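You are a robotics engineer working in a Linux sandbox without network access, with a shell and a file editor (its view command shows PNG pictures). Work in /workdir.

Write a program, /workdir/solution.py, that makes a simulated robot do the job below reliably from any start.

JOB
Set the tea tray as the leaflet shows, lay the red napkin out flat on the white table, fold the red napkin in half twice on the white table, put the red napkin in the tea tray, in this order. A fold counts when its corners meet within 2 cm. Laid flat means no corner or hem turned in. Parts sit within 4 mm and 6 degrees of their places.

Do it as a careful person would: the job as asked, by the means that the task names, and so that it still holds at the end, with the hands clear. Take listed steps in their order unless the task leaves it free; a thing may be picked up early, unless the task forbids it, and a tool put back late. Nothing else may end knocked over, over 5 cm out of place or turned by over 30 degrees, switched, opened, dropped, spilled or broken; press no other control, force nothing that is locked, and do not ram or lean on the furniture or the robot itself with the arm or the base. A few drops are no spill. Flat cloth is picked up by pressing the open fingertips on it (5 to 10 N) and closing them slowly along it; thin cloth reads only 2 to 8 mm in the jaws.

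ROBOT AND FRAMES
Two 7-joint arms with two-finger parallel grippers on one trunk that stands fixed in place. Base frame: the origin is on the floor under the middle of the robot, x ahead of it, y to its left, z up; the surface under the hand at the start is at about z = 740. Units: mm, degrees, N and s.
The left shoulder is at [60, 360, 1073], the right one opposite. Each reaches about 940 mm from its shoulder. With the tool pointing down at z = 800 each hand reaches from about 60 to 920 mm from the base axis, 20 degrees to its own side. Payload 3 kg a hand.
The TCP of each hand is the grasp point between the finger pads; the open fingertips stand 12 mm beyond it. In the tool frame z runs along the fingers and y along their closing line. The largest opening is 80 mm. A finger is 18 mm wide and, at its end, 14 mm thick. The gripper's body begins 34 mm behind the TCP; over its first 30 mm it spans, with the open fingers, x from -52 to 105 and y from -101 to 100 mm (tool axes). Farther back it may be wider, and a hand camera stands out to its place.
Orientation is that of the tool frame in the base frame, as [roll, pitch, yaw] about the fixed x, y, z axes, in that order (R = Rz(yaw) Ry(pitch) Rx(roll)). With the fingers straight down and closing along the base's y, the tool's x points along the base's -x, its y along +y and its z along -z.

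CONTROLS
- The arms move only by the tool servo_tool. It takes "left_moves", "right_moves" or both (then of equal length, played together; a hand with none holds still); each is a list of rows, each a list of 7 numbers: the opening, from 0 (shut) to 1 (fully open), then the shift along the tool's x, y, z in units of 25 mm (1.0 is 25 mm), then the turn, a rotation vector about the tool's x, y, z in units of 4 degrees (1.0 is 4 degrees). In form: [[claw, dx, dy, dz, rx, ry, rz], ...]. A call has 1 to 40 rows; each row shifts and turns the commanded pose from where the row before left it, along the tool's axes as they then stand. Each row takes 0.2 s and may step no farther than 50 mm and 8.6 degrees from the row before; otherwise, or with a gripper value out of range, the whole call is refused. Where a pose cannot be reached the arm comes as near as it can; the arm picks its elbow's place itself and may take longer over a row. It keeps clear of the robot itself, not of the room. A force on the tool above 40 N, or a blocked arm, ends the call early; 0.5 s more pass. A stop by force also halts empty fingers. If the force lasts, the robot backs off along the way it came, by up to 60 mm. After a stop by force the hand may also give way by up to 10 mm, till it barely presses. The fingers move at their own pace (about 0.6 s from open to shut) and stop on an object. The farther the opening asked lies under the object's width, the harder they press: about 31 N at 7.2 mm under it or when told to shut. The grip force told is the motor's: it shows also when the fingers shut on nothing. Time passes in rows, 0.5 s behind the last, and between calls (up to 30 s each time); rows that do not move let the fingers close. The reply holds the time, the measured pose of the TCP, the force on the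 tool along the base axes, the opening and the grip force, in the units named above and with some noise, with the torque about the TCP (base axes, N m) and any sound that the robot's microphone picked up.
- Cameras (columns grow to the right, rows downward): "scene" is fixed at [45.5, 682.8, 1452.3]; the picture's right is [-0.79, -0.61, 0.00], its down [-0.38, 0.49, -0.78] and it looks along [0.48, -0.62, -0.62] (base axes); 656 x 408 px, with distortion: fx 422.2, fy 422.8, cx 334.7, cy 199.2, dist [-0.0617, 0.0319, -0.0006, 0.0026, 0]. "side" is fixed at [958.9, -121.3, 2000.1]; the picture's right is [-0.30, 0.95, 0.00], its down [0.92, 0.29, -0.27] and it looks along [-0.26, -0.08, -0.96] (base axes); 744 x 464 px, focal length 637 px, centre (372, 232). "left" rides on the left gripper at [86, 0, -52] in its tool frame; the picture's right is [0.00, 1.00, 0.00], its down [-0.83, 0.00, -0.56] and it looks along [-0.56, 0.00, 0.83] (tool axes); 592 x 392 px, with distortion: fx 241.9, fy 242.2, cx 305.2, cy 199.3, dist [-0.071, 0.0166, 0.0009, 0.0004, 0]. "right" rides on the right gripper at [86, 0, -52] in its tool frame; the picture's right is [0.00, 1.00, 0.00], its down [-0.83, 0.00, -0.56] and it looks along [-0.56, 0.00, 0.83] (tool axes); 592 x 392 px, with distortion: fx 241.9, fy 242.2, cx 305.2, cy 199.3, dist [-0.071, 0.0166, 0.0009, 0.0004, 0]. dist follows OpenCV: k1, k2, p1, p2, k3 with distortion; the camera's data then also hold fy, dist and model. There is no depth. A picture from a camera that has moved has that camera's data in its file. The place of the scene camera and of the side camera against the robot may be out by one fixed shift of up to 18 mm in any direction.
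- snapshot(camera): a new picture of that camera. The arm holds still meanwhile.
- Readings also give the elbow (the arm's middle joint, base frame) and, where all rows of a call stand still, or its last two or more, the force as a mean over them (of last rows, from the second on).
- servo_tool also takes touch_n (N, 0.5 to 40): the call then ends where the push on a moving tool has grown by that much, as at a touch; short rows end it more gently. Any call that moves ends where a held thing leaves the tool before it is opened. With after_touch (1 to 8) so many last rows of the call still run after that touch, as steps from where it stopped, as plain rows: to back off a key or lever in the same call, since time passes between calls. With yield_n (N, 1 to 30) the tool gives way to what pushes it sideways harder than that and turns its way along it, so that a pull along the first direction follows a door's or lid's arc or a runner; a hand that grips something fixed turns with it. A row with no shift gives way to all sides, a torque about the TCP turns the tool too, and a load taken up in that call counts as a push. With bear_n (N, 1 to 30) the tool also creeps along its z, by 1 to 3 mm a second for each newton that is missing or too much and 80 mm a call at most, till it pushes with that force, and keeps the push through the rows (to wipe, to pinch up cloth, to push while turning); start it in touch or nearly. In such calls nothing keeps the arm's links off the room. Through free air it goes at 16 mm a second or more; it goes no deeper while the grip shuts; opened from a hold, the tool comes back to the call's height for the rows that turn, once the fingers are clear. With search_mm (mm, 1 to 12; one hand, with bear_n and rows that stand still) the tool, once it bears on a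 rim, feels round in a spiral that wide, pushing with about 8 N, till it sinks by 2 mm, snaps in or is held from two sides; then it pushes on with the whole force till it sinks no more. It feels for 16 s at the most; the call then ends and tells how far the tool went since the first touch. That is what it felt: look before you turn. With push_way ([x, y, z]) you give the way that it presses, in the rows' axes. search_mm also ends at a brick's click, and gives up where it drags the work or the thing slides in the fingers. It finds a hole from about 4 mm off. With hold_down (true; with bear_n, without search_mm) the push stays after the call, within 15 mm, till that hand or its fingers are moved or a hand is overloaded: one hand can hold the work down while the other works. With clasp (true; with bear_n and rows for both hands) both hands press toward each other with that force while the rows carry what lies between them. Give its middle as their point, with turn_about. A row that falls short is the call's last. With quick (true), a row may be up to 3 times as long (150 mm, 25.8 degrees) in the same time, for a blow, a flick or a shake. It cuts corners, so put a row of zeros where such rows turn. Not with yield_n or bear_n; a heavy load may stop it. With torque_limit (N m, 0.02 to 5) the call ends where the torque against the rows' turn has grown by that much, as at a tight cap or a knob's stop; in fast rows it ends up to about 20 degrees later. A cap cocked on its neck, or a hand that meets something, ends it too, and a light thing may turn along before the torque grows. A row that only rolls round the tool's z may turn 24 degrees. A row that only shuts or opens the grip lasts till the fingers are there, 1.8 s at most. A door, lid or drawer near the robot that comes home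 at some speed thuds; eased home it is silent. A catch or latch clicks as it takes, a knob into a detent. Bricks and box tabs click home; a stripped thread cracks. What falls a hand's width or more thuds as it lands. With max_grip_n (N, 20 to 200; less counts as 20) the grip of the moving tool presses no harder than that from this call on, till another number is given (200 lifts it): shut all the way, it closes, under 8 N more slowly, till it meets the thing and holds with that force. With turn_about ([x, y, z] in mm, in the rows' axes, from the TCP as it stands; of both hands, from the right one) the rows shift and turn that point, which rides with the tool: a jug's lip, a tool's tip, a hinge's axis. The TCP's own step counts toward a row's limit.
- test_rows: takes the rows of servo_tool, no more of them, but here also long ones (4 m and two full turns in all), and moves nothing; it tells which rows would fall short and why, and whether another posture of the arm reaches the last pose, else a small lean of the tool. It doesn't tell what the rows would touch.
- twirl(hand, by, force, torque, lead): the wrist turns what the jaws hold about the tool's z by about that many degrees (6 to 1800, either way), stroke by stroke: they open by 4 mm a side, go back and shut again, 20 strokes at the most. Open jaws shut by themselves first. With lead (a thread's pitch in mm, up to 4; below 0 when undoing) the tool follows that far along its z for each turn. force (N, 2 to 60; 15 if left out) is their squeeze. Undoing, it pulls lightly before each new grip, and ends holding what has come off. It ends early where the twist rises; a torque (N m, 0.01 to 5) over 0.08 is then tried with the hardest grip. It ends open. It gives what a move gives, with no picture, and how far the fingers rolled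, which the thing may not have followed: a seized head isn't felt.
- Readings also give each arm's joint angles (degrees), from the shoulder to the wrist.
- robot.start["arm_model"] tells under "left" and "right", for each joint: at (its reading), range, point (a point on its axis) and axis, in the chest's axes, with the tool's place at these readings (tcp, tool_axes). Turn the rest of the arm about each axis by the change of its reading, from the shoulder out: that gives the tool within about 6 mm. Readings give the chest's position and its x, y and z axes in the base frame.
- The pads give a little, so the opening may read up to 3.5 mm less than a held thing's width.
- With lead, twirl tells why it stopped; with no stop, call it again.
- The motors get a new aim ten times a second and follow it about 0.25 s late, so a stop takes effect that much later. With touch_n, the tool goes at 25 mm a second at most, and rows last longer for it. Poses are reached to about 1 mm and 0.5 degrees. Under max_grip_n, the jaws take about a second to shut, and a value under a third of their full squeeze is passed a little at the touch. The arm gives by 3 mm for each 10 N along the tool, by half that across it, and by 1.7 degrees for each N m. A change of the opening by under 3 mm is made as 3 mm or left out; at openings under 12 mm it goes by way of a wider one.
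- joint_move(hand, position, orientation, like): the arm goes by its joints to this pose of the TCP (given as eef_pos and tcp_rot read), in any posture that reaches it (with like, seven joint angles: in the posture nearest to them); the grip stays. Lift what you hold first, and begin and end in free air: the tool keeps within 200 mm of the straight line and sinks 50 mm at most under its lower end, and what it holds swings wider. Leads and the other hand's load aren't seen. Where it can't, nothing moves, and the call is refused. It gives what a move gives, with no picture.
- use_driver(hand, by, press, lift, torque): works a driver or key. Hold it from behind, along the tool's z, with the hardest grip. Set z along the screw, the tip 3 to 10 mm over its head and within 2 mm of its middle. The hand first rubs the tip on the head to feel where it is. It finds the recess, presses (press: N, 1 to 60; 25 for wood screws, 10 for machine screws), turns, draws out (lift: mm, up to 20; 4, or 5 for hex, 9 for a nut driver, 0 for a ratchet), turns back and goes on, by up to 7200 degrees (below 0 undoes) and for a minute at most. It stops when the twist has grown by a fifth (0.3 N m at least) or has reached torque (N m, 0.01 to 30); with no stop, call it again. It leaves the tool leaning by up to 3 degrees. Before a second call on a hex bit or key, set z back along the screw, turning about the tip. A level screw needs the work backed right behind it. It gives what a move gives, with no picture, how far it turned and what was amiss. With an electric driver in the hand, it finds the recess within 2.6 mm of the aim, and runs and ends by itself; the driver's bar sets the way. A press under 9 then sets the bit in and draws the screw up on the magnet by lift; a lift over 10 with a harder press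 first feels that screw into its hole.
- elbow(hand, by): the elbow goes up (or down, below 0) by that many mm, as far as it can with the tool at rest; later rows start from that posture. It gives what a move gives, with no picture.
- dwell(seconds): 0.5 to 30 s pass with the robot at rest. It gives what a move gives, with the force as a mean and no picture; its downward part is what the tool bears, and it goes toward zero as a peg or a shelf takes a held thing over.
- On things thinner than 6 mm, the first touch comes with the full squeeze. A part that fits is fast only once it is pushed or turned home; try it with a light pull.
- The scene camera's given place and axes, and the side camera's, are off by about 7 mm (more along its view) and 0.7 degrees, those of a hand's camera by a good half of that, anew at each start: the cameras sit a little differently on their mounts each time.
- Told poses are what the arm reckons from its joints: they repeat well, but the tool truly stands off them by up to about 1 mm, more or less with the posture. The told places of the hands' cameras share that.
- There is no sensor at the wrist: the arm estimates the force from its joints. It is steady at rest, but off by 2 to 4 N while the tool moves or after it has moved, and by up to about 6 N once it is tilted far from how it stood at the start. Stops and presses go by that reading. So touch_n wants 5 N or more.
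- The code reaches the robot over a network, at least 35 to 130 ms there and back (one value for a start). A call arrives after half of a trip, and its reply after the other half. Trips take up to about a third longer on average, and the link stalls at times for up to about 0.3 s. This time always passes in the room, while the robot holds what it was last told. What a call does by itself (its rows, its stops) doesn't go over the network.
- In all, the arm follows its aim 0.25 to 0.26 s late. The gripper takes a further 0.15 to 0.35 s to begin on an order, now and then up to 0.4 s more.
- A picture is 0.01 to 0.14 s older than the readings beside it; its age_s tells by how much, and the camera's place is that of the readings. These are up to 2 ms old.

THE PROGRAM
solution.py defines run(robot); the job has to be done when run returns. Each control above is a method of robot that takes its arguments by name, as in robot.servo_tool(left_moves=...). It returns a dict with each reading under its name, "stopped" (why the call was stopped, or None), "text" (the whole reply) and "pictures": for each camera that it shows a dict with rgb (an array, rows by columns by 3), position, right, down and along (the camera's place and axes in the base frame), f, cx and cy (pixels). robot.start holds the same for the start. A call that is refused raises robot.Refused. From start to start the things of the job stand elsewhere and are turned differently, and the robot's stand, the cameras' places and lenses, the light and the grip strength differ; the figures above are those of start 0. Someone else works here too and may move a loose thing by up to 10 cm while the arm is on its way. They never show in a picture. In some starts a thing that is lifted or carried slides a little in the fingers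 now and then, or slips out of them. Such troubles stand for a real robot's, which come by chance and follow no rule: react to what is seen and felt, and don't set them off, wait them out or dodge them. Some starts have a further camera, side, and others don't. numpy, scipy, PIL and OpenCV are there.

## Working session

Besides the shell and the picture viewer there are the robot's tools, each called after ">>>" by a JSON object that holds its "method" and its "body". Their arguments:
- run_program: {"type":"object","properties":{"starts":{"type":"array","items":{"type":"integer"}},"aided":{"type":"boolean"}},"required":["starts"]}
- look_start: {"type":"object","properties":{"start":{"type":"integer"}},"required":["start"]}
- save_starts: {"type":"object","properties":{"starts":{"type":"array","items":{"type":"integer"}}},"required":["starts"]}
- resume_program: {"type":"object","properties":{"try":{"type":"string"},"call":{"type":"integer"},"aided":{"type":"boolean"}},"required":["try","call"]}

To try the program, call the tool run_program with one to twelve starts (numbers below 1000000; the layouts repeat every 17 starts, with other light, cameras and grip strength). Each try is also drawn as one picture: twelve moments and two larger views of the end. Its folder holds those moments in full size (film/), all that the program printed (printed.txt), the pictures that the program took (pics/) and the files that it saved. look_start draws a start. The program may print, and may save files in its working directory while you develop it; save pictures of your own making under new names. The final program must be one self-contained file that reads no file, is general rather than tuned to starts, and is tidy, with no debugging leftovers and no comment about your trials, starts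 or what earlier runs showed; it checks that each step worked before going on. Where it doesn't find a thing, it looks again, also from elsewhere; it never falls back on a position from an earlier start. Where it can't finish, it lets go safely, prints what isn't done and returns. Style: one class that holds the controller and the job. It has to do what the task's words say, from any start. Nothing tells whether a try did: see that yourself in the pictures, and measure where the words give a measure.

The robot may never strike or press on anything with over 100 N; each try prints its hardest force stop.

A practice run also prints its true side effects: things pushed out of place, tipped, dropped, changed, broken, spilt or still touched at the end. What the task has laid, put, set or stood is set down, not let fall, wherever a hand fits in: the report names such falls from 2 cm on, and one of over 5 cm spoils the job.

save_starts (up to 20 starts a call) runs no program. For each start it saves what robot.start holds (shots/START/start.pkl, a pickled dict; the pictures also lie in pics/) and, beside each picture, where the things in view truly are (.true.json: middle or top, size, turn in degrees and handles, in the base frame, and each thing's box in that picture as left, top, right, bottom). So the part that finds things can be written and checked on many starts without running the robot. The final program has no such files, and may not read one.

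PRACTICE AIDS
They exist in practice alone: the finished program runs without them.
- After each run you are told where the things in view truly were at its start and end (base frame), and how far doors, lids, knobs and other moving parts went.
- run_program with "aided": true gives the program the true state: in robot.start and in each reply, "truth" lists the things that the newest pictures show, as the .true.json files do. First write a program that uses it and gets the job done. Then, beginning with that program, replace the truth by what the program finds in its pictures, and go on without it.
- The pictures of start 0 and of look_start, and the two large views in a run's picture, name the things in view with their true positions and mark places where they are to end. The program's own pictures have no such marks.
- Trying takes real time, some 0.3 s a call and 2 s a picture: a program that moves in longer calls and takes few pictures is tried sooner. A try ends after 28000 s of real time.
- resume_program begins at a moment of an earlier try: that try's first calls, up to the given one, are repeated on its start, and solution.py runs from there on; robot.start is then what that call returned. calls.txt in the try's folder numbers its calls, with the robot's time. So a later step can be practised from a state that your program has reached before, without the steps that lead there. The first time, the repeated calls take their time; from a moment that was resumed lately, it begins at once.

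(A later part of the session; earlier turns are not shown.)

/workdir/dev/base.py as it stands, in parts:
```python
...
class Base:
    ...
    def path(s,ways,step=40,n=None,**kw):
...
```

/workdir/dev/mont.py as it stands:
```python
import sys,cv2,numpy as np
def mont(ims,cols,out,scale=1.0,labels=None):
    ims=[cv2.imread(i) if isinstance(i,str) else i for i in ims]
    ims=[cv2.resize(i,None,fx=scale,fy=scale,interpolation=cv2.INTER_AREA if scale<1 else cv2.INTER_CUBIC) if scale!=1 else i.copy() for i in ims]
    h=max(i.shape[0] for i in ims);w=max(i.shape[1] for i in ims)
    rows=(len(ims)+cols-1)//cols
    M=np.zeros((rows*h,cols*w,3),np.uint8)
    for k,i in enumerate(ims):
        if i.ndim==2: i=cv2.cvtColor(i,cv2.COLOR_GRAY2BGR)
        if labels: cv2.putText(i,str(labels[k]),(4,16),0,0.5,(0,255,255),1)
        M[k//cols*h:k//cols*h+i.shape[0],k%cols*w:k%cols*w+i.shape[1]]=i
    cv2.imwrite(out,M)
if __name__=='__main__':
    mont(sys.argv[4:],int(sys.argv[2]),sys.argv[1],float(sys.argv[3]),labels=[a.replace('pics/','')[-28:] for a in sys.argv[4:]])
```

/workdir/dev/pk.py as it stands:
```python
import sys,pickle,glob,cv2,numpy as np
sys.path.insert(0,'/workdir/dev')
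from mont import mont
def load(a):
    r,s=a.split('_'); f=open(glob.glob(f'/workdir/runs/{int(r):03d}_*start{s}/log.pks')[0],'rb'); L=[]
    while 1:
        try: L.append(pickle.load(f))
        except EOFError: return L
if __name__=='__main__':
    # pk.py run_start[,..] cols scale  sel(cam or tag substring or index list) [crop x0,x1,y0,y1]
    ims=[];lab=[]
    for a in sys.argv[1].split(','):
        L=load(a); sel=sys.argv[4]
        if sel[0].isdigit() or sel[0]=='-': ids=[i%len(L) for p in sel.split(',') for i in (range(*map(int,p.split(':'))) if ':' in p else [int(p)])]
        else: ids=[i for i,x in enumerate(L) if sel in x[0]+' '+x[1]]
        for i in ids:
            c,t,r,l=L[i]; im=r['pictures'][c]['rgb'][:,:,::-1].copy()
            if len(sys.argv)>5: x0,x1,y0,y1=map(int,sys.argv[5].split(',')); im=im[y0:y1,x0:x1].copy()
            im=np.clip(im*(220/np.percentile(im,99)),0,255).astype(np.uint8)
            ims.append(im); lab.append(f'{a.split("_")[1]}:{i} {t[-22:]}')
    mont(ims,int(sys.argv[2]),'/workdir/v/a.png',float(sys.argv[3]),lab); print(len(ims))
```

>>> {"method": "resume_program", "body": {"try": "011_start12", "call": 70, "aided": true}}

```text
start 12: the program crashed; ended at 187 s after 39 calls; force stops 0; side effects: none; picture: runs/025_start12/film.png
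truly, at the start (base frame, mm): tea glass middle [501.0, -24.0, 784.0], turned 87.0 degrees; tea infuser middle [470.0, -502.0, 776.0], turned -30.0 degrees; sugar pot middle [420.0, -335.0, 768.0], turned 45.0 degrees; sugar pot lid middle [414.0, -101.0, 756.0], turned 109.0 degrees; milk jug middle [423.0, -228.0, 774.0], turned 96.0 degrees; red napkin middle [651.0, 157.0, 744.0], its own corners [[678.0, 115.0, 741.0], [816.0, 285.0, 741.0], [609.0, 139.0, 741.0], [481.0, 39.0, 741.0]], 70% lying open; white table top [675.0, -167.0, 740.0], turned 90.0 degrees; tea tray top [625.0, -212.0, 747.0], turned -90.0 degrees; tea tray middle [625.0, -260.0, 750.0], turned -90.0 degrees; leaflet middle [874.0, -157.0, 873.0], turned -90.0 degrees
truly, at the end (base frame, mm): tea glass middle [711.0, -389.0, 791.0], turned 87.0 degrees; tea infuser middle [470.0, -502.0, 776.0], turned -30.0 degrees; sugar pot middle [420.0, -335.0, 768.0], turned 45.0 degrees; sugar pot lid middle [539.0, -388.0, 763.0], turned 106.0 degrees; milk jug middle [423.0, -228.0, 774.0], turned 96.0 degrees; red napkin middle [486.0, 152.0, 741.0], its own corners [[324.0, 78.0, 740.0], [634.0, 74.0, 742.0], [643.0, 79.0, 741.0], [327.0, 82.0, 739.0]], 52% lying open; white table top [675.0, -167.0, 740.0], turned 90.0 degrees; tea tray top [625.0, -212.0, 747.0], turned -90.0 degrees; pizza box lid flap middle [558.0, 490.0, 741.0], turned to 0.0 degrees (shut 90.0, open 0.0); pizza box right lid wing middle [440.0, 609.0, 741.0], turned to 0.0 degrees (shut 90.0, open 0.0); tea tray middle [625.0, -260.0, 750.0], turned -90.0 degrees
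truly, parts that move: pizza box lid flap turns from 90 (shut) to 0 (open) degrees: 0 at the start, 0 to 0 on the way, 0 at the end; pizza box right lid wing turns from 90 (shut) to 0 (open) degrees: 0 at the start, 0 to 0 on the way, 0 at the end; pizza box lid turns from 90 (shut) to 0 (open) degrees: 0 at the start, 0 to 0 on the way, 0 at the end; pizza box left lid wing turns from 90 (shut) to 0 (open) degrees: 0 at the start, 0 to 0 on the way, 0 at the end; pizza box back wall turns from 90 (shut) to 0 (open) degrees: -0 at the start, -0 to -0 on the way, -0 at the end
Traceback (most recent call last):
  File "solution.py", line 369, in run
    s.flip(F,{'right':b+v*16,'left':b+v*132},85,12,22,14); s.park('right'); s.see_napkin(s.work_spot()); s.cor('fold2')
                                                                            ~~~~~~~~~~~~^^^^^^^^^^^^^^^
  File "solution.py", line 314, in see_napkin
    n=super().see_napkin(around,hand); s.truth(f"c{np.round(n['centre']-s.tray[:2])} yaw {n['yaw']} size {n['size'].round()} gap {n['gaps'].max():.0f} area {n['area']/310**2:.2f}"); return n
  File "solution.py", line 218, in see_napkin
    raise RuntimeError("the napkin cannot be found")
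RuntimeError: the napkin cannot be found
```

```bash
cd /workdir; grep -E "^C|STOP" runs/025_start12/log.txt | sed 's/, /,/g; s/\.0\b//g' | cut -c1-220; python3 - <<'EOF'
import sys; sys.path.insert(0,'dev')
from pk import *
L=[x for x in load('25_12') if x[0]!='side'][1:]
mont([np.clip(x[2]['pictures'][x[0]]['rgb'][:,:,::-1]*1.15,0,255).astype(np.uint8) for x in L],3,'/workdir/v/a.png',.85,[x[0]+x[1][-7:] for x in L])
EOF
```

```text
C start (-309,-12,2) (0,0,2) (9,5,1) (-304,-8,1) c1 [714,79] top 754 max 318 [79.9,79.9]
C edge (-308,2,1) (0,0,2) (10,6,1) (-303,6,0) c1 [637,71] top 754 max 318 [78.2,79.9]
CALL 10 -33
C shut (9,0,-12) (39,-251,119) (35,-259,124) (9,0,-6) c1 [634,74] top 781 max 294 [2.4,2]
C mid (9,0,-12) (37,-242,126) (33,-251,130) (9,1,-6) c1 [634,74] top 809 max 289 [2,2]
C end (-256,6,75) (0,0,2) (9,5,1) (-254,7,69) c1 [634,74] top 815 max 275 [2,2]
```

View /workdir/v/a.png

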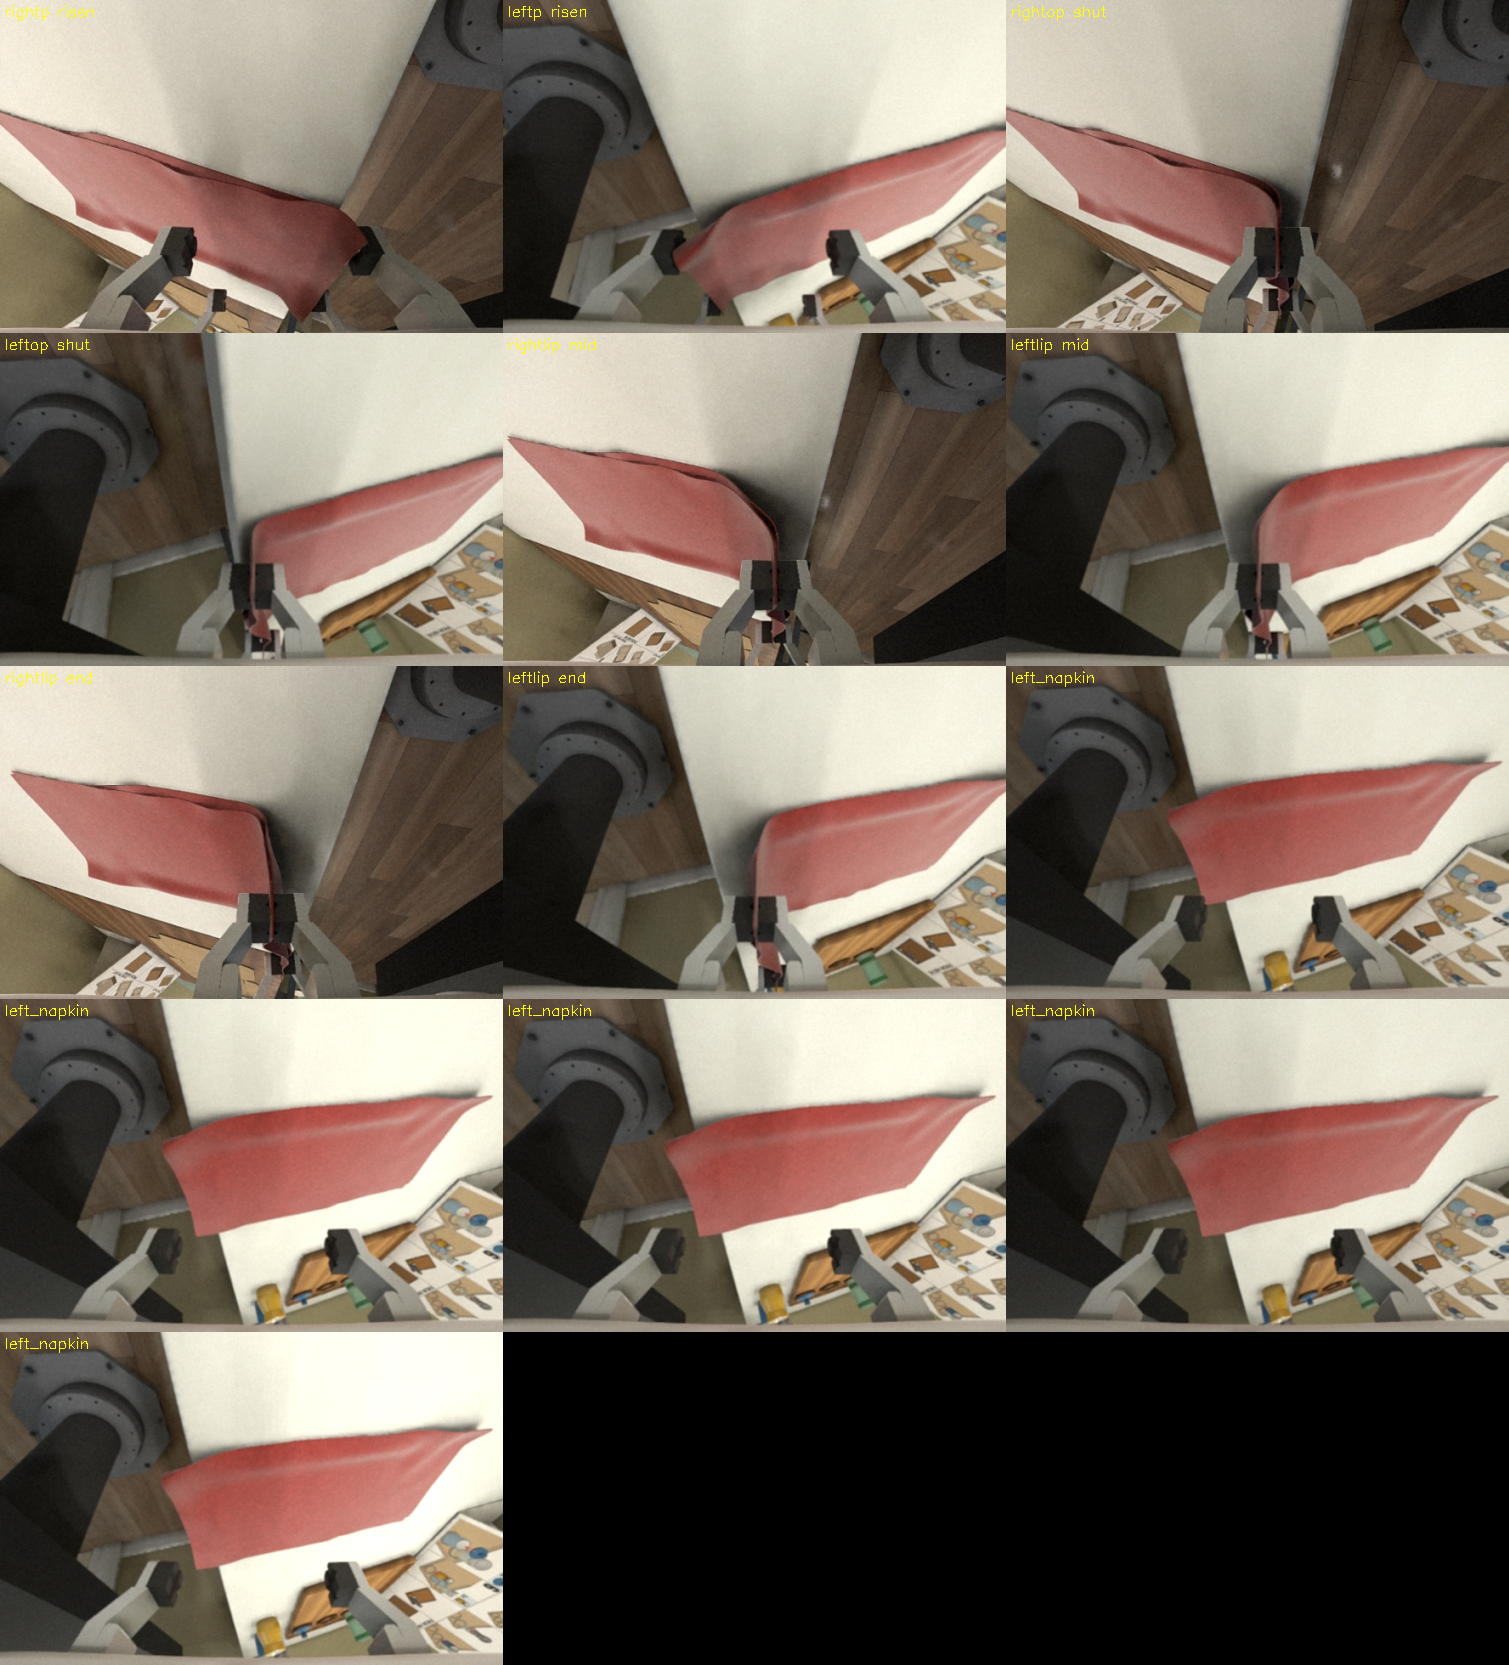

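```bash
cd /workdir; ls; ls src dev; cat runs/025_start12/log.txt | tail -40
```

```text
dev
pics
runs
shots
solution.py
src
start0
v
dev:
all.py
base.py
calib.py
cam.py
cnt
col.py
e1.py
e10.py
e11.py
e12.py
e13.py
e14.py
e15.py
e16.py
e2.py
e3.py
e4.py
e5.py
e6.py
e7.py
e8.py
e9.py
g.sh
hook.py
mont.py
nap_dev.py
pk.py
prof.py
ring.py
tr.py
vw.py

src:
a_head.py
b_core.py
e_flat.py
CALL 10 -33.0
  #11 [163] scoop left n=20 [370.4, 207.2, 880.7] [159.7, 9.2, 86.7] F [1.4, 1.9, 0.5] open 78.2 
  #11 [163] scoop right n=20 [372.6, 74.1, 887.1] [-160.5, 9.5, -89.8] F [1.1, 0.8, -0.6] open 76.8 
  #12 [166] scoop left n=13 [361.6, 206.7, 751.1] [159.8, 9.2, 86.3] F [1.7, 0.0, -0.2] open 78.2 
  #12 [166] scoop right n=13 [360.0, 90.7, 751.1] [-160.0, 9.3, -86.4] F [-1.1, 2.7, -0.8] open 76.8 
  #13 [168] scoop left n=9 [373.5, 205.9, 762.7] [159.8, 9.8, 86.3] F [1.0, 2.3, -3.7] open 78.2 
  #13 [168] scoop right n=9 [375.6, 90.9, 766.3] [-159.6, 9.5, -86.4] F [-0.7, 4.8, -3.7] open 76.8 
  #14 snap right 4 scoop
  #15 snap left 5 scoop
  #16 [173] scoop left n=17 [349.5, 206.8, 765.2] [159.2, 9.5, 86.8] F [2.6, 0.8, 5.2] open 2.4 
  #16 [173] scoop right n=17 [355.5, 91.5, 771.3] [-159.4, 9.6, -86.5] F [0.2, 1.7, -1.4] open 2.0 
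  #17 snap right 6 scoop
  #18 snap left 7 scoop
  #19 snap side 8 cor/scoop
C shut (9,0,-12) (39,-251,119) (35,-259,124) (9,0,-6) c1 [634.0, 74.0] top 781.0 max 294 [2.4, 2.0]
  #20 [174] flip left n=16 [362.4, 206.8, 793.1] [163.1, 9.7, 86.8] F [2.1, 0.9, -1.7] open 2.0 
  #20 [174] flip right n=16 [365.0, 90.7, 799.3] [-163.5, 9.4, -87.5] F [0.2, 3.3, 0.6] open 2.0 
  #21 snap right 9 flip
  #22 snap left 10 flip
  #23 snap side 11 cor/flip
C mid (9,0,-12) (37,-242,126) (33,-251,130) (9,1,-6) c1 [634.0, 74.0] top 809.0 max 289 [2.0, 2.0]
  #24 [175] flip left n=22 [368.1, 206.9, 796.1] [163.5, 9.7, 86.9] F [2.0, 1.4, -2.3] open 2.0 
  #24 [175] flip right n=22 [381.1, 91.1, 805.4] [-165.2, 9.8, -87.6] F [1.1, 3.6, -2.4] open 2.0 
  #25 snap right 12 flip
  #26 snap left 13 flip
  #27 snap side 14 cor/flip
C end (-256,6,75) (0,0,2) (9,5,1) (-254,7,69) c1 [634.0, 74.0] top 815.0 max 275 [2.0, 2.0]
  #28 [178] flip left n=15 [370.7, 206.8, 795.9] [164.0, 9.6, 86.9] F [2.8, 1.5, -1.7] open 21.1 
  #28 [178] flip right n=15 [415.0, 90.5, 800.4] [-168.5, 9.4, -88.1] F [1.8, 0.3, -2.8] open 21.1 
  #29 [182] park right n=19 [430.7, -470.4, 1057.8] [179.8, -10.1, -179.9] F [-1.8, 2.8, -1.0] open 79.9 
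  #30 [183] see_napkin/see_napkin left n=15 [371.8, 206.5, 831.0] [164.0, 9.6, 87.5] F [3.1, 1.7, -3.8] open 58.1 
  #31 snap left 15 see_napkin/see_napkin
  #32 [184] see_napkin/see_napkin left n=14 [371.6, 206.5, 832.5] [164.0, 9.6, 87.9] F [2.8, 1.0, -3.6] open 79.9 
  #33 snap left 16 see_napkin/see_napkin
  #34 [185] see_napkin/see_napkin left n=14 [371.6, 206.5, 832.5] [164.0, 9.6, 87.9] F [2.8, 1.0, -3.6] open 79.9 
  #35 snap left 17 see_napkin/see_napkin
  #36 [186] see_napkin/see_napkin left n=14 [371.6, 206.5, 832.5] [164.0, 9.6, 87.9] F [2.8, 1.0, -3.7] open 79.9 
  #37 snap left 18 see_napkin/see_napkin
  #38 [187] see_napkin/see_napkin left n=14 [371.6, 206.5, 832.5] [164.0, 9.6, 87.9] F [2.9, 1.0, -3.7] open 79.9 
  #39 snap left 19 see_napkin/see_napkin
```

```bash
cd /workdir; cat src/a_head.py src/b_core.py src/e_flat.py
```

```text
"""Sets the tea tray, lays the napkin flat, folds it twice and puts it in the tray."""
import cv2
import numpy as np
from scipy.ndimage import gaussian_filter1d, map_coordinates
from scipy.optimize import least_squares
from scipy.spatial.transform import Rotation

HANDS = ("left", "right")
SHOULDER = {"left": np.array([60.0, 360.0]), "right": np.array([60.0, -360.0])}
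TABLE = 740.0
TOUCH = TABLE + 12.5            # height of the TCP when the fingertips touch the table
TRAY_HALF = np.array([135.0, 185.0])
NAPKIN = 310.0


def turn(axis, degrees):
    """Rotation matrix about a base axis (by name) or about a vector."""
    vector = np.eye(3)["xyz".index(axis)] if isinstance(axis, str) else unit(axis)
    return Rotation.from_rotvec(vector * np.radians(degrees)).as_matrix()


def tool(yaw=0.0, tilt=0.0):
    """Fingers down; at yaw 0 they close along y. A positive tilt raises the camera."""
    return turn("z", yaw) @ np.diag([-1.0, 1.0, -1.0]) @ turn("y", tilt)


def at(xy, z):
    return np.array([xy[0], xy[1], z], float)


def unit(vector):
    return np.asarray(vector, float) / (np.linalg.norm(vector) + 1e-12)


def heading(vector):
    return np.degrees(np.arctan2(vector[1], vector[0]))


def axes(degrees):
    """The x and y axes, as rows, of a frame turned in the table's plane."""
    return turn("z", degrees)[:2, :2].T


def wrap(degrees, period, middle=0.0):
    return (degrees - middle + period / 2) % period - period / 2 + middle


class TeaJob:
    """The controller (motion and cameras) and the job that is built on it."""

    def __init__(self, robot):
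        self.robot = robot
        self.state = robot.start
        self.claw = {hand: 1.0 for hand in HANDS}
        self.mount = {hand: np.zeros(6) for hand in HANDS}
        self.white = {}
        self.tray = None
        self.near_edge = None
        self.left_edge = None

    # ---------------------------------------------------------------- motion

    def position(self, hand):
        return np.array(self.state[hand + "_eef_pos"], float)

    def orientation(self, hand):
        return Rotation.from_euler("xyz", self.state[hand + "_tcp_rot"], degrees=True).as_matrix()

    def opening(self, hand):
        return self.state[hand + "_opening"]

    def legs(self, hand, way):
        """Pairs of (position, orientation, claw) along a way; None keeps a value."""
        before = (self.position(hand), self.orientation(hand), self.claw[hand])
        for point in way:
            after = tuple(old if new is None else new for old, new in zip(before, point))
            yield before, after
            before = after

    def rows(self, hand, way, counts):
        rows = []
        for ((p0, r0, c0), (p1, r1, c1)), count in zip(self.legs(hand, way), counts):
            spin = Rotation.from_matrix(r0.T @ r1).as_rotvec() / count
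            for i in range(count):
                frame = r0 @ Rotation.from_rotvec(spin * i).as_matrix()
                rows.append([float(np.clip(c0 + (c1 - c0) * (i + 1) / count, 0, 1)),
                             *(frame.T @ (p1 - p0) / count / 25).tolist(),
                             *(np.degrees(spin) / 4).tolist()])
        return rows

    def move(self, ways, step=40.0, least=1, rest=2, **options):
        """Lead the hands along their ways together; True if no call was stopped."""
        counts = np.max([[max(np.linalg.norm(b[0] - a[0]) / step,
                              np.degrees(Rotation.from_matrix(a[1].T @ b[1]).magnitude()) / 8)
                          for a, b in self.legs(hand, way)] for hand, way in ways.items()], axis=0)
        counts = np.maximum(np.ceil(counts), least).astype(int)
        rows = {hand: self.rows(hand, way, counts) for hand, way in ways.items()}
        for own in rows.values():
            own += [[own[-1][0]] + [0.0] * 6] * rest
        for first in range(0, counts.sum() + rest, 40):
            part = {hand: own[first:first + 40] for hand, own in rows.items()}
            self.state = self.robot.servo_tool(
                **{hand + "_moves": own for hand, own in part.items()}, **options)
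            self.claw.update({hand: own[-1][0] for hand, own in part.items()})
            if self.state["stopped"]:
                return False
        return True

    def go(self, hand, *way, **options):
        return self.move({hand: way}, **options)

    def fly(self, hand, position, orientation, claw=None, clear=TABLE + 90, step=45.0):
        """Go up to a clear height, across and down; True if the hand got there."""
        here = self.position(hand)
        top = max(clear, min(here[2], position[2]))
        way = [(at(here, top), None, None)] if here[2] < top - 5 else []
        way.append((at(position, max(top, position[2])), orientation, claw))
        if position[2] < top:
            way.append((position, None, None))
        self.go(hand, *way, step=step)
        return np.linalg.norm(self.position(hand) - position) < 8

    def park(self, hand):
        side = 1 if hand == "left" else -1
        self.fly(hand, np.array([430.0, 470.0 * side, 1060.0]), tool(0, 10), 1.0, clear=TABLE + 200)

    # --------------------------------------------------------------- cameras

    def look(self, hand):
        return self.view(hand, self.robot.snapshot(camera=hand)["pictures"][hand])

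    def view(self, hand, picture):
        """A picture of a hand's camera, scaled so that the table is white, with its geometry."""
        u, _, vt = np.linalg.svd(np.array([picture[k] for k in ("right", "down", "along")], float))
        view = {"hand": hand, "place": np.array(picture["position"], float), "axes": u @ vt,
                "focal": np.array([picture["f"], picture.get("fy", picture["f"])]),
                "centre": np.array([picture["cx"], picture["cy"]]),
                "dist": np.array(picture.get("dist", [0.0] * 5), float),
                "rgb": np.asarray(picture["rgb"], np.float32)}
        if hand not in self.white:
            pixels = self.plan(view, view["rgb"], (250, 950, -750, 550), TABLE, 8.0, 255)
            pixels = pixels[np.isfinite(pixels[..., 0])]
            level = pixels.min(axis=1)
            self.white[hand] = np.median(pixels[level >= np.percentile(level, 85)], axis=0)
        view["rgb"] = view["rgb"] / self.white[hand]
        logs = np.log(cv2.GaussianBlur(view["rgb"], (0, 0), 0.8) + 0.02)
        view["warm"] = logs[..., 0] - logs[..., 1]
        view["yellow"] = logs[..., 1] - logs[..., 2]
        return view

    def camera(self, view, mount=None):
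        """Place and axes of a view's camera with the correction of its mount."""
        mount = self.mount[view["hand"]] if mount is None else mount
        return (view["place"] + mount[:3] @ view["axes"],
                Rotation.from_rotvec(np.radians(mount[3:])).as_matrix() @ view["axes"])

    def project(self, view, points, mount=None):
        place, frame = self.camera(view, mount)
        local = (points - place) @ frame.T
        depth = np.maximum(local[..., 2], 1e-3)
        x, y = local[..., 0] / depth, local[..., 1] / depth
        k1, k2, p1, p2 = view["dist"][:4]
        r2 = np.minimum(x * x + y * y, 4.0)
        gain = 1 + k1 * r2 + k2 * r2 * r2
        bent = np.stack([x * gain + 2 * p1 * x * y + p2 * (r2 + 2 * x * x),
                         y * gain + 2 * p2 * x * y + p1 * (r2 + 2 * y * y)], axis=-1)
        return bent * view["focal"] + view["centre"]

    def plan(self, view, image, box, z, grain, last_row=None):
        """An image laid out on the plane at height z: rows along x, columns along y."""
        x, y = np.meshgrid(np.arange(box[0], box[1], grain), np.arange(box[2], box[3], grain),
                           indexing="ij")
        uv = self.project(view, np.stack([x, y, np.full_like(x, z)], axis=-1)).astype(np.float32)
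        return cv2.remap(np.asarray(image[:last_row], np.float32), uv[..., 0], uv[..., 1],
                         cv2.INTER_LINEAR, borderValue=(np.nan,) * 3)

    # ----------------------------------------------------- seeing the napkin

    def red_outline(self, view, around, z=TABLE + 1, reach=420.0):
        """Outline of the largest red patch on the plane at z, and whether all of it shows."""
        box = (around[0] - reach, around[0] + reach, around[1] - reach, around[1] + reach)
        score = self.plan(view, view["warm"] - 0.8 * view["yellow"], box, z, 1.5, 255)
        red = cv2.morphologyEx((score > 0.27).astype(np.uint8), cv2.MORPH_OPEN, np.ones((3, 3)))
        patches = cv2.findContours(red, cv2.RETR_EXTERNAL, cv2.CHAIN_APPROX_NONE)[0]
        patch = max(patches, key=cv2.contourArea, default=None)
        if patch is None or cv2.contourArea(patch) < 800:
            return None, False
        cells = patch[:, 0, ::-1]
        unseen = cv2.dilate(np.isnan(score).astype(np.uint8), np.ones((5, 5)), borderValue=1)
        return cells * 1.5 + [box[0], box[2]], not unseen[cells[:, 0], cells[:, 1]].any()

    def shape(self, outline):
        """The rectangle that hugs an outline best, and how far the outline falls back from it."""
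        def gaps(yaw):
            local = outline @ axes(yaw).T
            return np.minimum(local - local.min(axis=0), local.max(axis=0) - local).min(axis=1)

        yaw = max(np.arange(-45, 45, 0.5), key=lambda a: np.exp(-gaps(a) / 5).sum())
        local = outline @ axes(yaw).T
        low, high = local.min(axis=0), local.max(axis=0)
        box = np.array([low, [low[0], high[1]], high, [high[0], low[1]]]) @ axes(yaw)
        outward = np.array([[-1, -1], [-1, 1], [1, 1], [1, -1]])
        return {"outline": outline, "yaw": yaw, "centre": box.mean(axis=0), "size": high - low,
                "gaps": gaps(yaw), "area": cv2.contourArea(outline.astype(np.float32)),
                "corners": outline[np.argmax(local @ outward.T, axis=0)]}

    def see_napkin(self, around, hand="left"):
        """Look at the napkin from above, from other places too until all of it shows."""
        for attempt in range(5):
            self.fly(hand, at(around - [25, 0], TABLE + 335 + 25 * attempt), tool(0, 10), 1.0)
            outline, whole = self.red_outline(self.look(hand), around)
            if whole:
                return self.shape(outline)
            if outline is None:
                around = around + [(-120, 0), (120, -200), (0, 400), (0, -200), (0, 0)][attempt]
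            else:
                around = (outline.min(axis=0) + outline.max(axis=0)) / 2
        raise RuntimeError("the napkin cannot be found")

    # ------------------------------------------------------- laying it flat

    def work_spot(self):
        """Middle of the free part of the table beside the tray."""
        return np.array([self.near_edge + NAPKIN / 2 + 40,
                         (self.tray[1] + TRAY_HALF[1] + self.left_edge) / 2])

    def slide(self, start, goal, spin, yaw=0.0, claw=1.0, hand="left"):
        """Rest the open fingertips on the napkin and slide it over the table."""
        self.fly(hand, at(start, TOUCH + 20), tool(yaw), claw)
        self.go(hand, (at(start, TOUCH + 4), None, None), rest=0)
        count = int(max(3, np.linalg.norm(goal - start) / 12, abs(spin) / 4))
        self.go(hand, (None, None, None), (at(goal, self.position(hand)[2]), tool(yaw + spin), None),
                least=[5, count], rest=1, bear_n=5)
        self.go(hand, (at(self.position(hand), TOUCH + 50), None, None), rest=0)

    def turned_in(self, napkin, round_number):
        """The place on the outline where the cloth is turned in most and the way out, or None."""
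        outline, gaps = napkin["outline"], gaussian_filter1d(napkin["gaps"], 6, mode="wrap")
        lack = NAPKIN - napkin["size"]
        if gaps.max() > max(20, lack.max() / 2):
            i = int(gaps.argmax())
            along = unit(outline[(i + 20) % len(outline)] - outline[i - 20])
            out = np.array([along[1], -along[0]])
            return outline[i], out * np.sign(out @ (outline[i] - napkin["centre"]))
        if lack.max() < 20:
            return None
        k = int(lack.argmax())
        out = axes(napkin["yaw"])[k] * (1 if round_number // 3 % 2 else -1)
        aside = np.array([out[1], -out[0]]) * (round_number % 3 - 1) * 100
        aim = napkin["centre"] + out * napkin["size"][k] / 2 + aside
        return outline[np.linalg.norm(outline - aim, axis=1).argmin()], out

    def brush(self, spot, out):
        """Roll a fold outward with the fingertips just above the table."""
        far = np.linalg.norm(spot - SHOULDER["left"]) > 740
        yaw = wrap(heading(out), 180, -20)
        pose = tool(yaw, -12 * np.sign(axes(yaw)[0] @ (spot - SHOULDER["left"])) if far else 0)
        height = TOUCH + (5.5 if far else 4.0)
        start, end = spot - out * self.BACK, spot + out * self.ON
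        self.fly("left", at(start, height + 25), pose, self.WIDE)
        self.go("left", (at(start, height), None, None), (at(end, height), None, None),
                (at(end + out * 8, height + 40), None, None), step=12, rest=0)

    def lay_flat(self, napkin):
        """Brush out whatever is turned in until the napkin is a full square on the work spot."""
        home = self.work_spot()
        for round_number in range(40):
            fold = self.turned_in(napkin, round_number)
            goal = home - (fold[1] * 20 if fold else 0)
            off = np.linalg.norm(napkin["centre"] - goal)
            if off > (45 if fold else 15) or abs(napkin["yaw"]) > (12 if fold else 4):
                self.slide(napkin["centre"], goal, -napkin["yaw"])
            elif fold:
                self.brush(*fold)
            else:
                return napkin
            napkin = self.see_napkin(home)
        raise RuntimeError("the napkin does not lie flat")
```

```bash
cd /workdir; cat dev/hook.py dev/nap_dev.py dev/e16.py
```

```text
import pickle, time
LOG=open('log.txt','w')
def log(*a):
    LOG.write(' '.join(str(np.round(x,1).tolist()) if isinstance(x,(np.ndarray,np.floating)) else str(x) for x in a)+'\n'); LOG.flush()
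GLASS={(531,30):0,(505,-33):1,(459,-109):2,(481,-27):3,(372,-89):4,(466,-47):5,(416,10):6,(322,116):7,(434,-35):8,(511,-114):9,(419,82):10,(480,73):11,(501,-24):12,(483,23):13,(481,67):14,(387,93):15,(406,2):16}
class Spy:
    def __init__(s,r): s.r=r; s.start=r.start; s.Refused=r.Refused; s.T={}; s.pics=[]; s.last=r.start; s.note(r.start); s.n=0; s.tag=''
    def note(s,r):
        for x in r.get('truth') or []: s.T[x['name']+('_top' if 'top' in x else '')]=x
    def __getattr__(s,k):
        def call(**kw):
            r=getattr(s.r,k)(**kw); s.n+=1
            import sys; f=sys._getframe(1); chain=[]
            while f and len(chain)<5: chain.append(f.f_code.co_name); f=f.f_back
            chain=[c for c in chain if c not in('move','go','look','fly','run','<module>','_run_code')]
            if k=='snapshot':
                s.note(r); s.pics.append((kw['camera'],'/'.join(chain)+s.tag,r,{a:b for a,b in s.last.items() if a!='pictures'}))
                with open('log.pks','ab') as o: pickle.dump(s.pics[-1],o)
                log(f'  #{s.n} snap',kw['camera'],len(s.pics)-1,'/'.join(chain))
            elif k=='servo_tool':
                s.last=r
                for h in('left','right'):
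                    if h+'_moves' in kw: log(f"  #{s.n} [{r['clock']:.0f}] {'/'.join(chain[:2])} {h} n={len(kw[h+'_moves'])} {r[h+'_eef_pos']} {r[h+'_tcp_rot']} F {r[h+'_contact_force']} open {r[h+'_opening']}",'STOP '+r['stopped'][:110] if r['stopped'] else '')
                ex=[l[:200] for l in r['text'].split('\n') if not l.startswith(('left','right','clock','chest','head','stop'))]
                if ex: log('     TEXT',ex)
            return r
        return call
class Dev(TeaJob):
    BACK,ON,WIDE=45,20,.4
    def truth(s,tag):
        n=s.robot.T['red napkin']; C=np.array(n['own_corners'])
        log('NAP',tag,(C-[*s.tray[:2],740]).astype(int).tolist(),'open',n['lies_open'],'top',n['top_z'],{k:v for k,v in n.items() if k not in('own_corners','lies_open','top_z','name','corners','box','centre')} or ''); return C[:,:2]
    def see_napkin(s,around,hand='left'):
        n=super().see_napkin(around,hand); s.truth(f"c{np.round(n['centre']-s.tray[:2])} yaw {n['yaw']} size {n['size'].round()} gap {n['gaps'].max():.0f} area {n['area']/310**2:.2f}"); return n
    def resumed(s):
        s.robot.snapshot(camera="side"); T=s.robot.T; s.tray=np.array(T["tea tray"]["centre"][:2]+[0.]); s.near_edge=s.tray[0]-263; s.left_edge=s.tray[1]+628
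        s.claw={h:min(1,s.opening(h)/80) for h in HANDS}
    def now(s,tag):
        s.robot.snapshot(camera="side"); return s.truth(tag)
    def setup(s):
        T=s.robot.T; s.tray=np.array(T['tea tray']['centre'][:2]+[0.]); s.near_edge=s.tray[0]-263; s.left_edge=s.tray[1]+628
        g=np.array(T['tea glass']['centre']); s.L=GLASS.get((int(g[0]),int(g[1])))
        if s.L is None: return
        s.park('left'); t=s.tray[:2]+[86.5,-129]
        s.fly('right',at(g,880),tool(),1,clear=900); s.go('right',(at(g,808),None,None),(None,None,0),rest=1)
        s.fly('right',at(t,822),tool(),0,clear=900); s.go('right',(at(t,815.5),None,None),(None,None,1),step=4)
        g=np.array(T['sugar pot lid']['centre']); t=s.tray[:2]+[-86.5,-129]
        s.fly('right',at(g,830),tool(90),.55,clear=900); s.go('right',(at(g,767),None,None),(None,None,0),rest=1)
        s.fly('right',at(t,782),tool(90),0,clear=900); s.go('right',(at(t,774.5),None,None),(None,None,.55),step=4)
        s.park('right')
    def both(s,pts,Q,claw=None,**kw): return s.move({h:[(p[h],Q[h],claw) for p in pts] for h in Q},**kw)
def counter():
    import os
    for i in range(1000):
        try: os.close(os.open(f'/workdir/dev/cnt/{i}',os.O_CREAT|os.O_EXCL)); return i
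        except FileExistsError: pass
class X(Dev):
    def cor(s,tag,hand=None):
        s.robot.snapshot(camera="side"); n=s.robot.T['red napkin']; C=np.array(n['own_corners'])
        L=C-[*C[1,:2],740] if not hand else (C-s.position(hand))@s.orientation(hand)
        log('C',tag,' '.join('(%d,%d,%d)'%tuple(np.round(c)) for c in L),'c1',C[1,:2],'top',n['top_z'],'max %.0f'%np.linalg.norm(C[:,None]-C,axis=2).max(),[s.opening(h) for h in HANDS]); return C
    def pose(s,h,F,tau,w):
        Q=turn('y',tau)@tool(90 if h=='right' else -90,-10); t=np.radians(tau)
        return (F+np.array([np.sin(t),0,np.cos(t)])*12.5+np.array([np.cos(t),0,-np.sin(t)])*w/2,Q,w/80)
    def scoop(s,tips,tau=-20,D=15,push=4):
        t=np.radians(tau); e=np.array([np.sin(t),0,np.cos(t)]); w0=76; F={}
        for h,p in tips.items():
            L=s.near_edge-p[0]; th=np.radians(np.linspace(0,55,7))
            F[h]=[np.array([s.near_edge-L*np.cos(a)+push*min(1,.5+a),p[1],741+L*np.sin(a)])-D*e for a in th]
        s.move({h:[s.pose(h,F[h][0]+[0,0,130],tau,w0),s.pose(h,F[h][0]+[-20,0,40],tau,w0)] for h in F})
        s.move({h:[s.pose(h,F[h][0]+[-20,0,-1],tau,w0),s.pose(h,F[h][0]+[-9,0,-1],tau,w0)] for h in F},step=12,rest=0)
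        s.move({h:[s.pose(h,f,tau,w0) for f in F[h]] for h in F},step=6,rest=1); s.robot.tag=' risen'; [s.look(h) for h in F]
        ws=np.linspace(w0,0,11)
        s.move({h:[s.pose(h,F[h][-1]+np.array([6,0,8])*i/12,tau,ws[max(0,i-2)])[:2]+(ws[min(i,10)]/80,) for i in range(1,13)] for h in F},step=6,rest=2)
        s.robot.tag=' shut'; [s.look(h) for h in F]; s.cor('shut','right')
        return {h:F[h][-1]+[6,0,8] for h in F}
    def flip(s,F,goal,H,tau1,short,zend):
        E={h:at(goal[h]-[short,0],740+zend) for h in F}; ts=np.linspace(0,1,15)[1:]
        way={h:[s.pose(h,F[h]+(E[h]-F[h])*(1-np.cos(np.pi*t))/2+[0,0,H*np.sin(np.pi*t)],-20+(tau1+20)*t,0) for t in ts] for h in F}
        s.move({h:w[:7] for h,w in way.items()},step=20); s.robot.tag=' mid'; [s.look(h) for h in F]; s.cor('mid','right')
        s.move({h:w[7:] for h,w in way.items()},step=20); s.robot.tag=' end'; [s.look(h) for h in F]; s.cor('end'); s.robot.tag=''
        s.move({h:[(None,None,.2),(None,None,None),s.pose(h,E[h]+[0,0,10],tau1,56),s.pose(h,E[h]+[0,0,90],tau1,56)] for h in F},least=[1,3,4,3],rest=0)
def run(robot):
    s=X(Spy(robot)); s.resumed(); k=counter()
    C=s.cor('start'); n=s.see_napkin(s.work_spot()); st=n['centre']; u=C[1]-C[0]+C[2]-C[3]
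    s.slide(st,st+[s.near_edge-30-C[[0,3],0].mean(),0],-heading(u),yaw=0,claw=.8); s.park('left'); C=s.cor('edge'); log('CALL',s.robot.n,C[0,0]-s.near_edge)
    a,b=C[[0,3],:2].mean(0),C[[1,2],:2].mean(0); u=unit(b-a); v=np.array([-u[1],u[0]])
    F=s.scoop({'right':a+v*16,'left':a+v*132})
    s.flip(F,{'right':b+v*16,'left':b+v*132},85,12,22,14); s.park('right'); s.see_napkin(s.work_spot()); s.cor('fold2')
```

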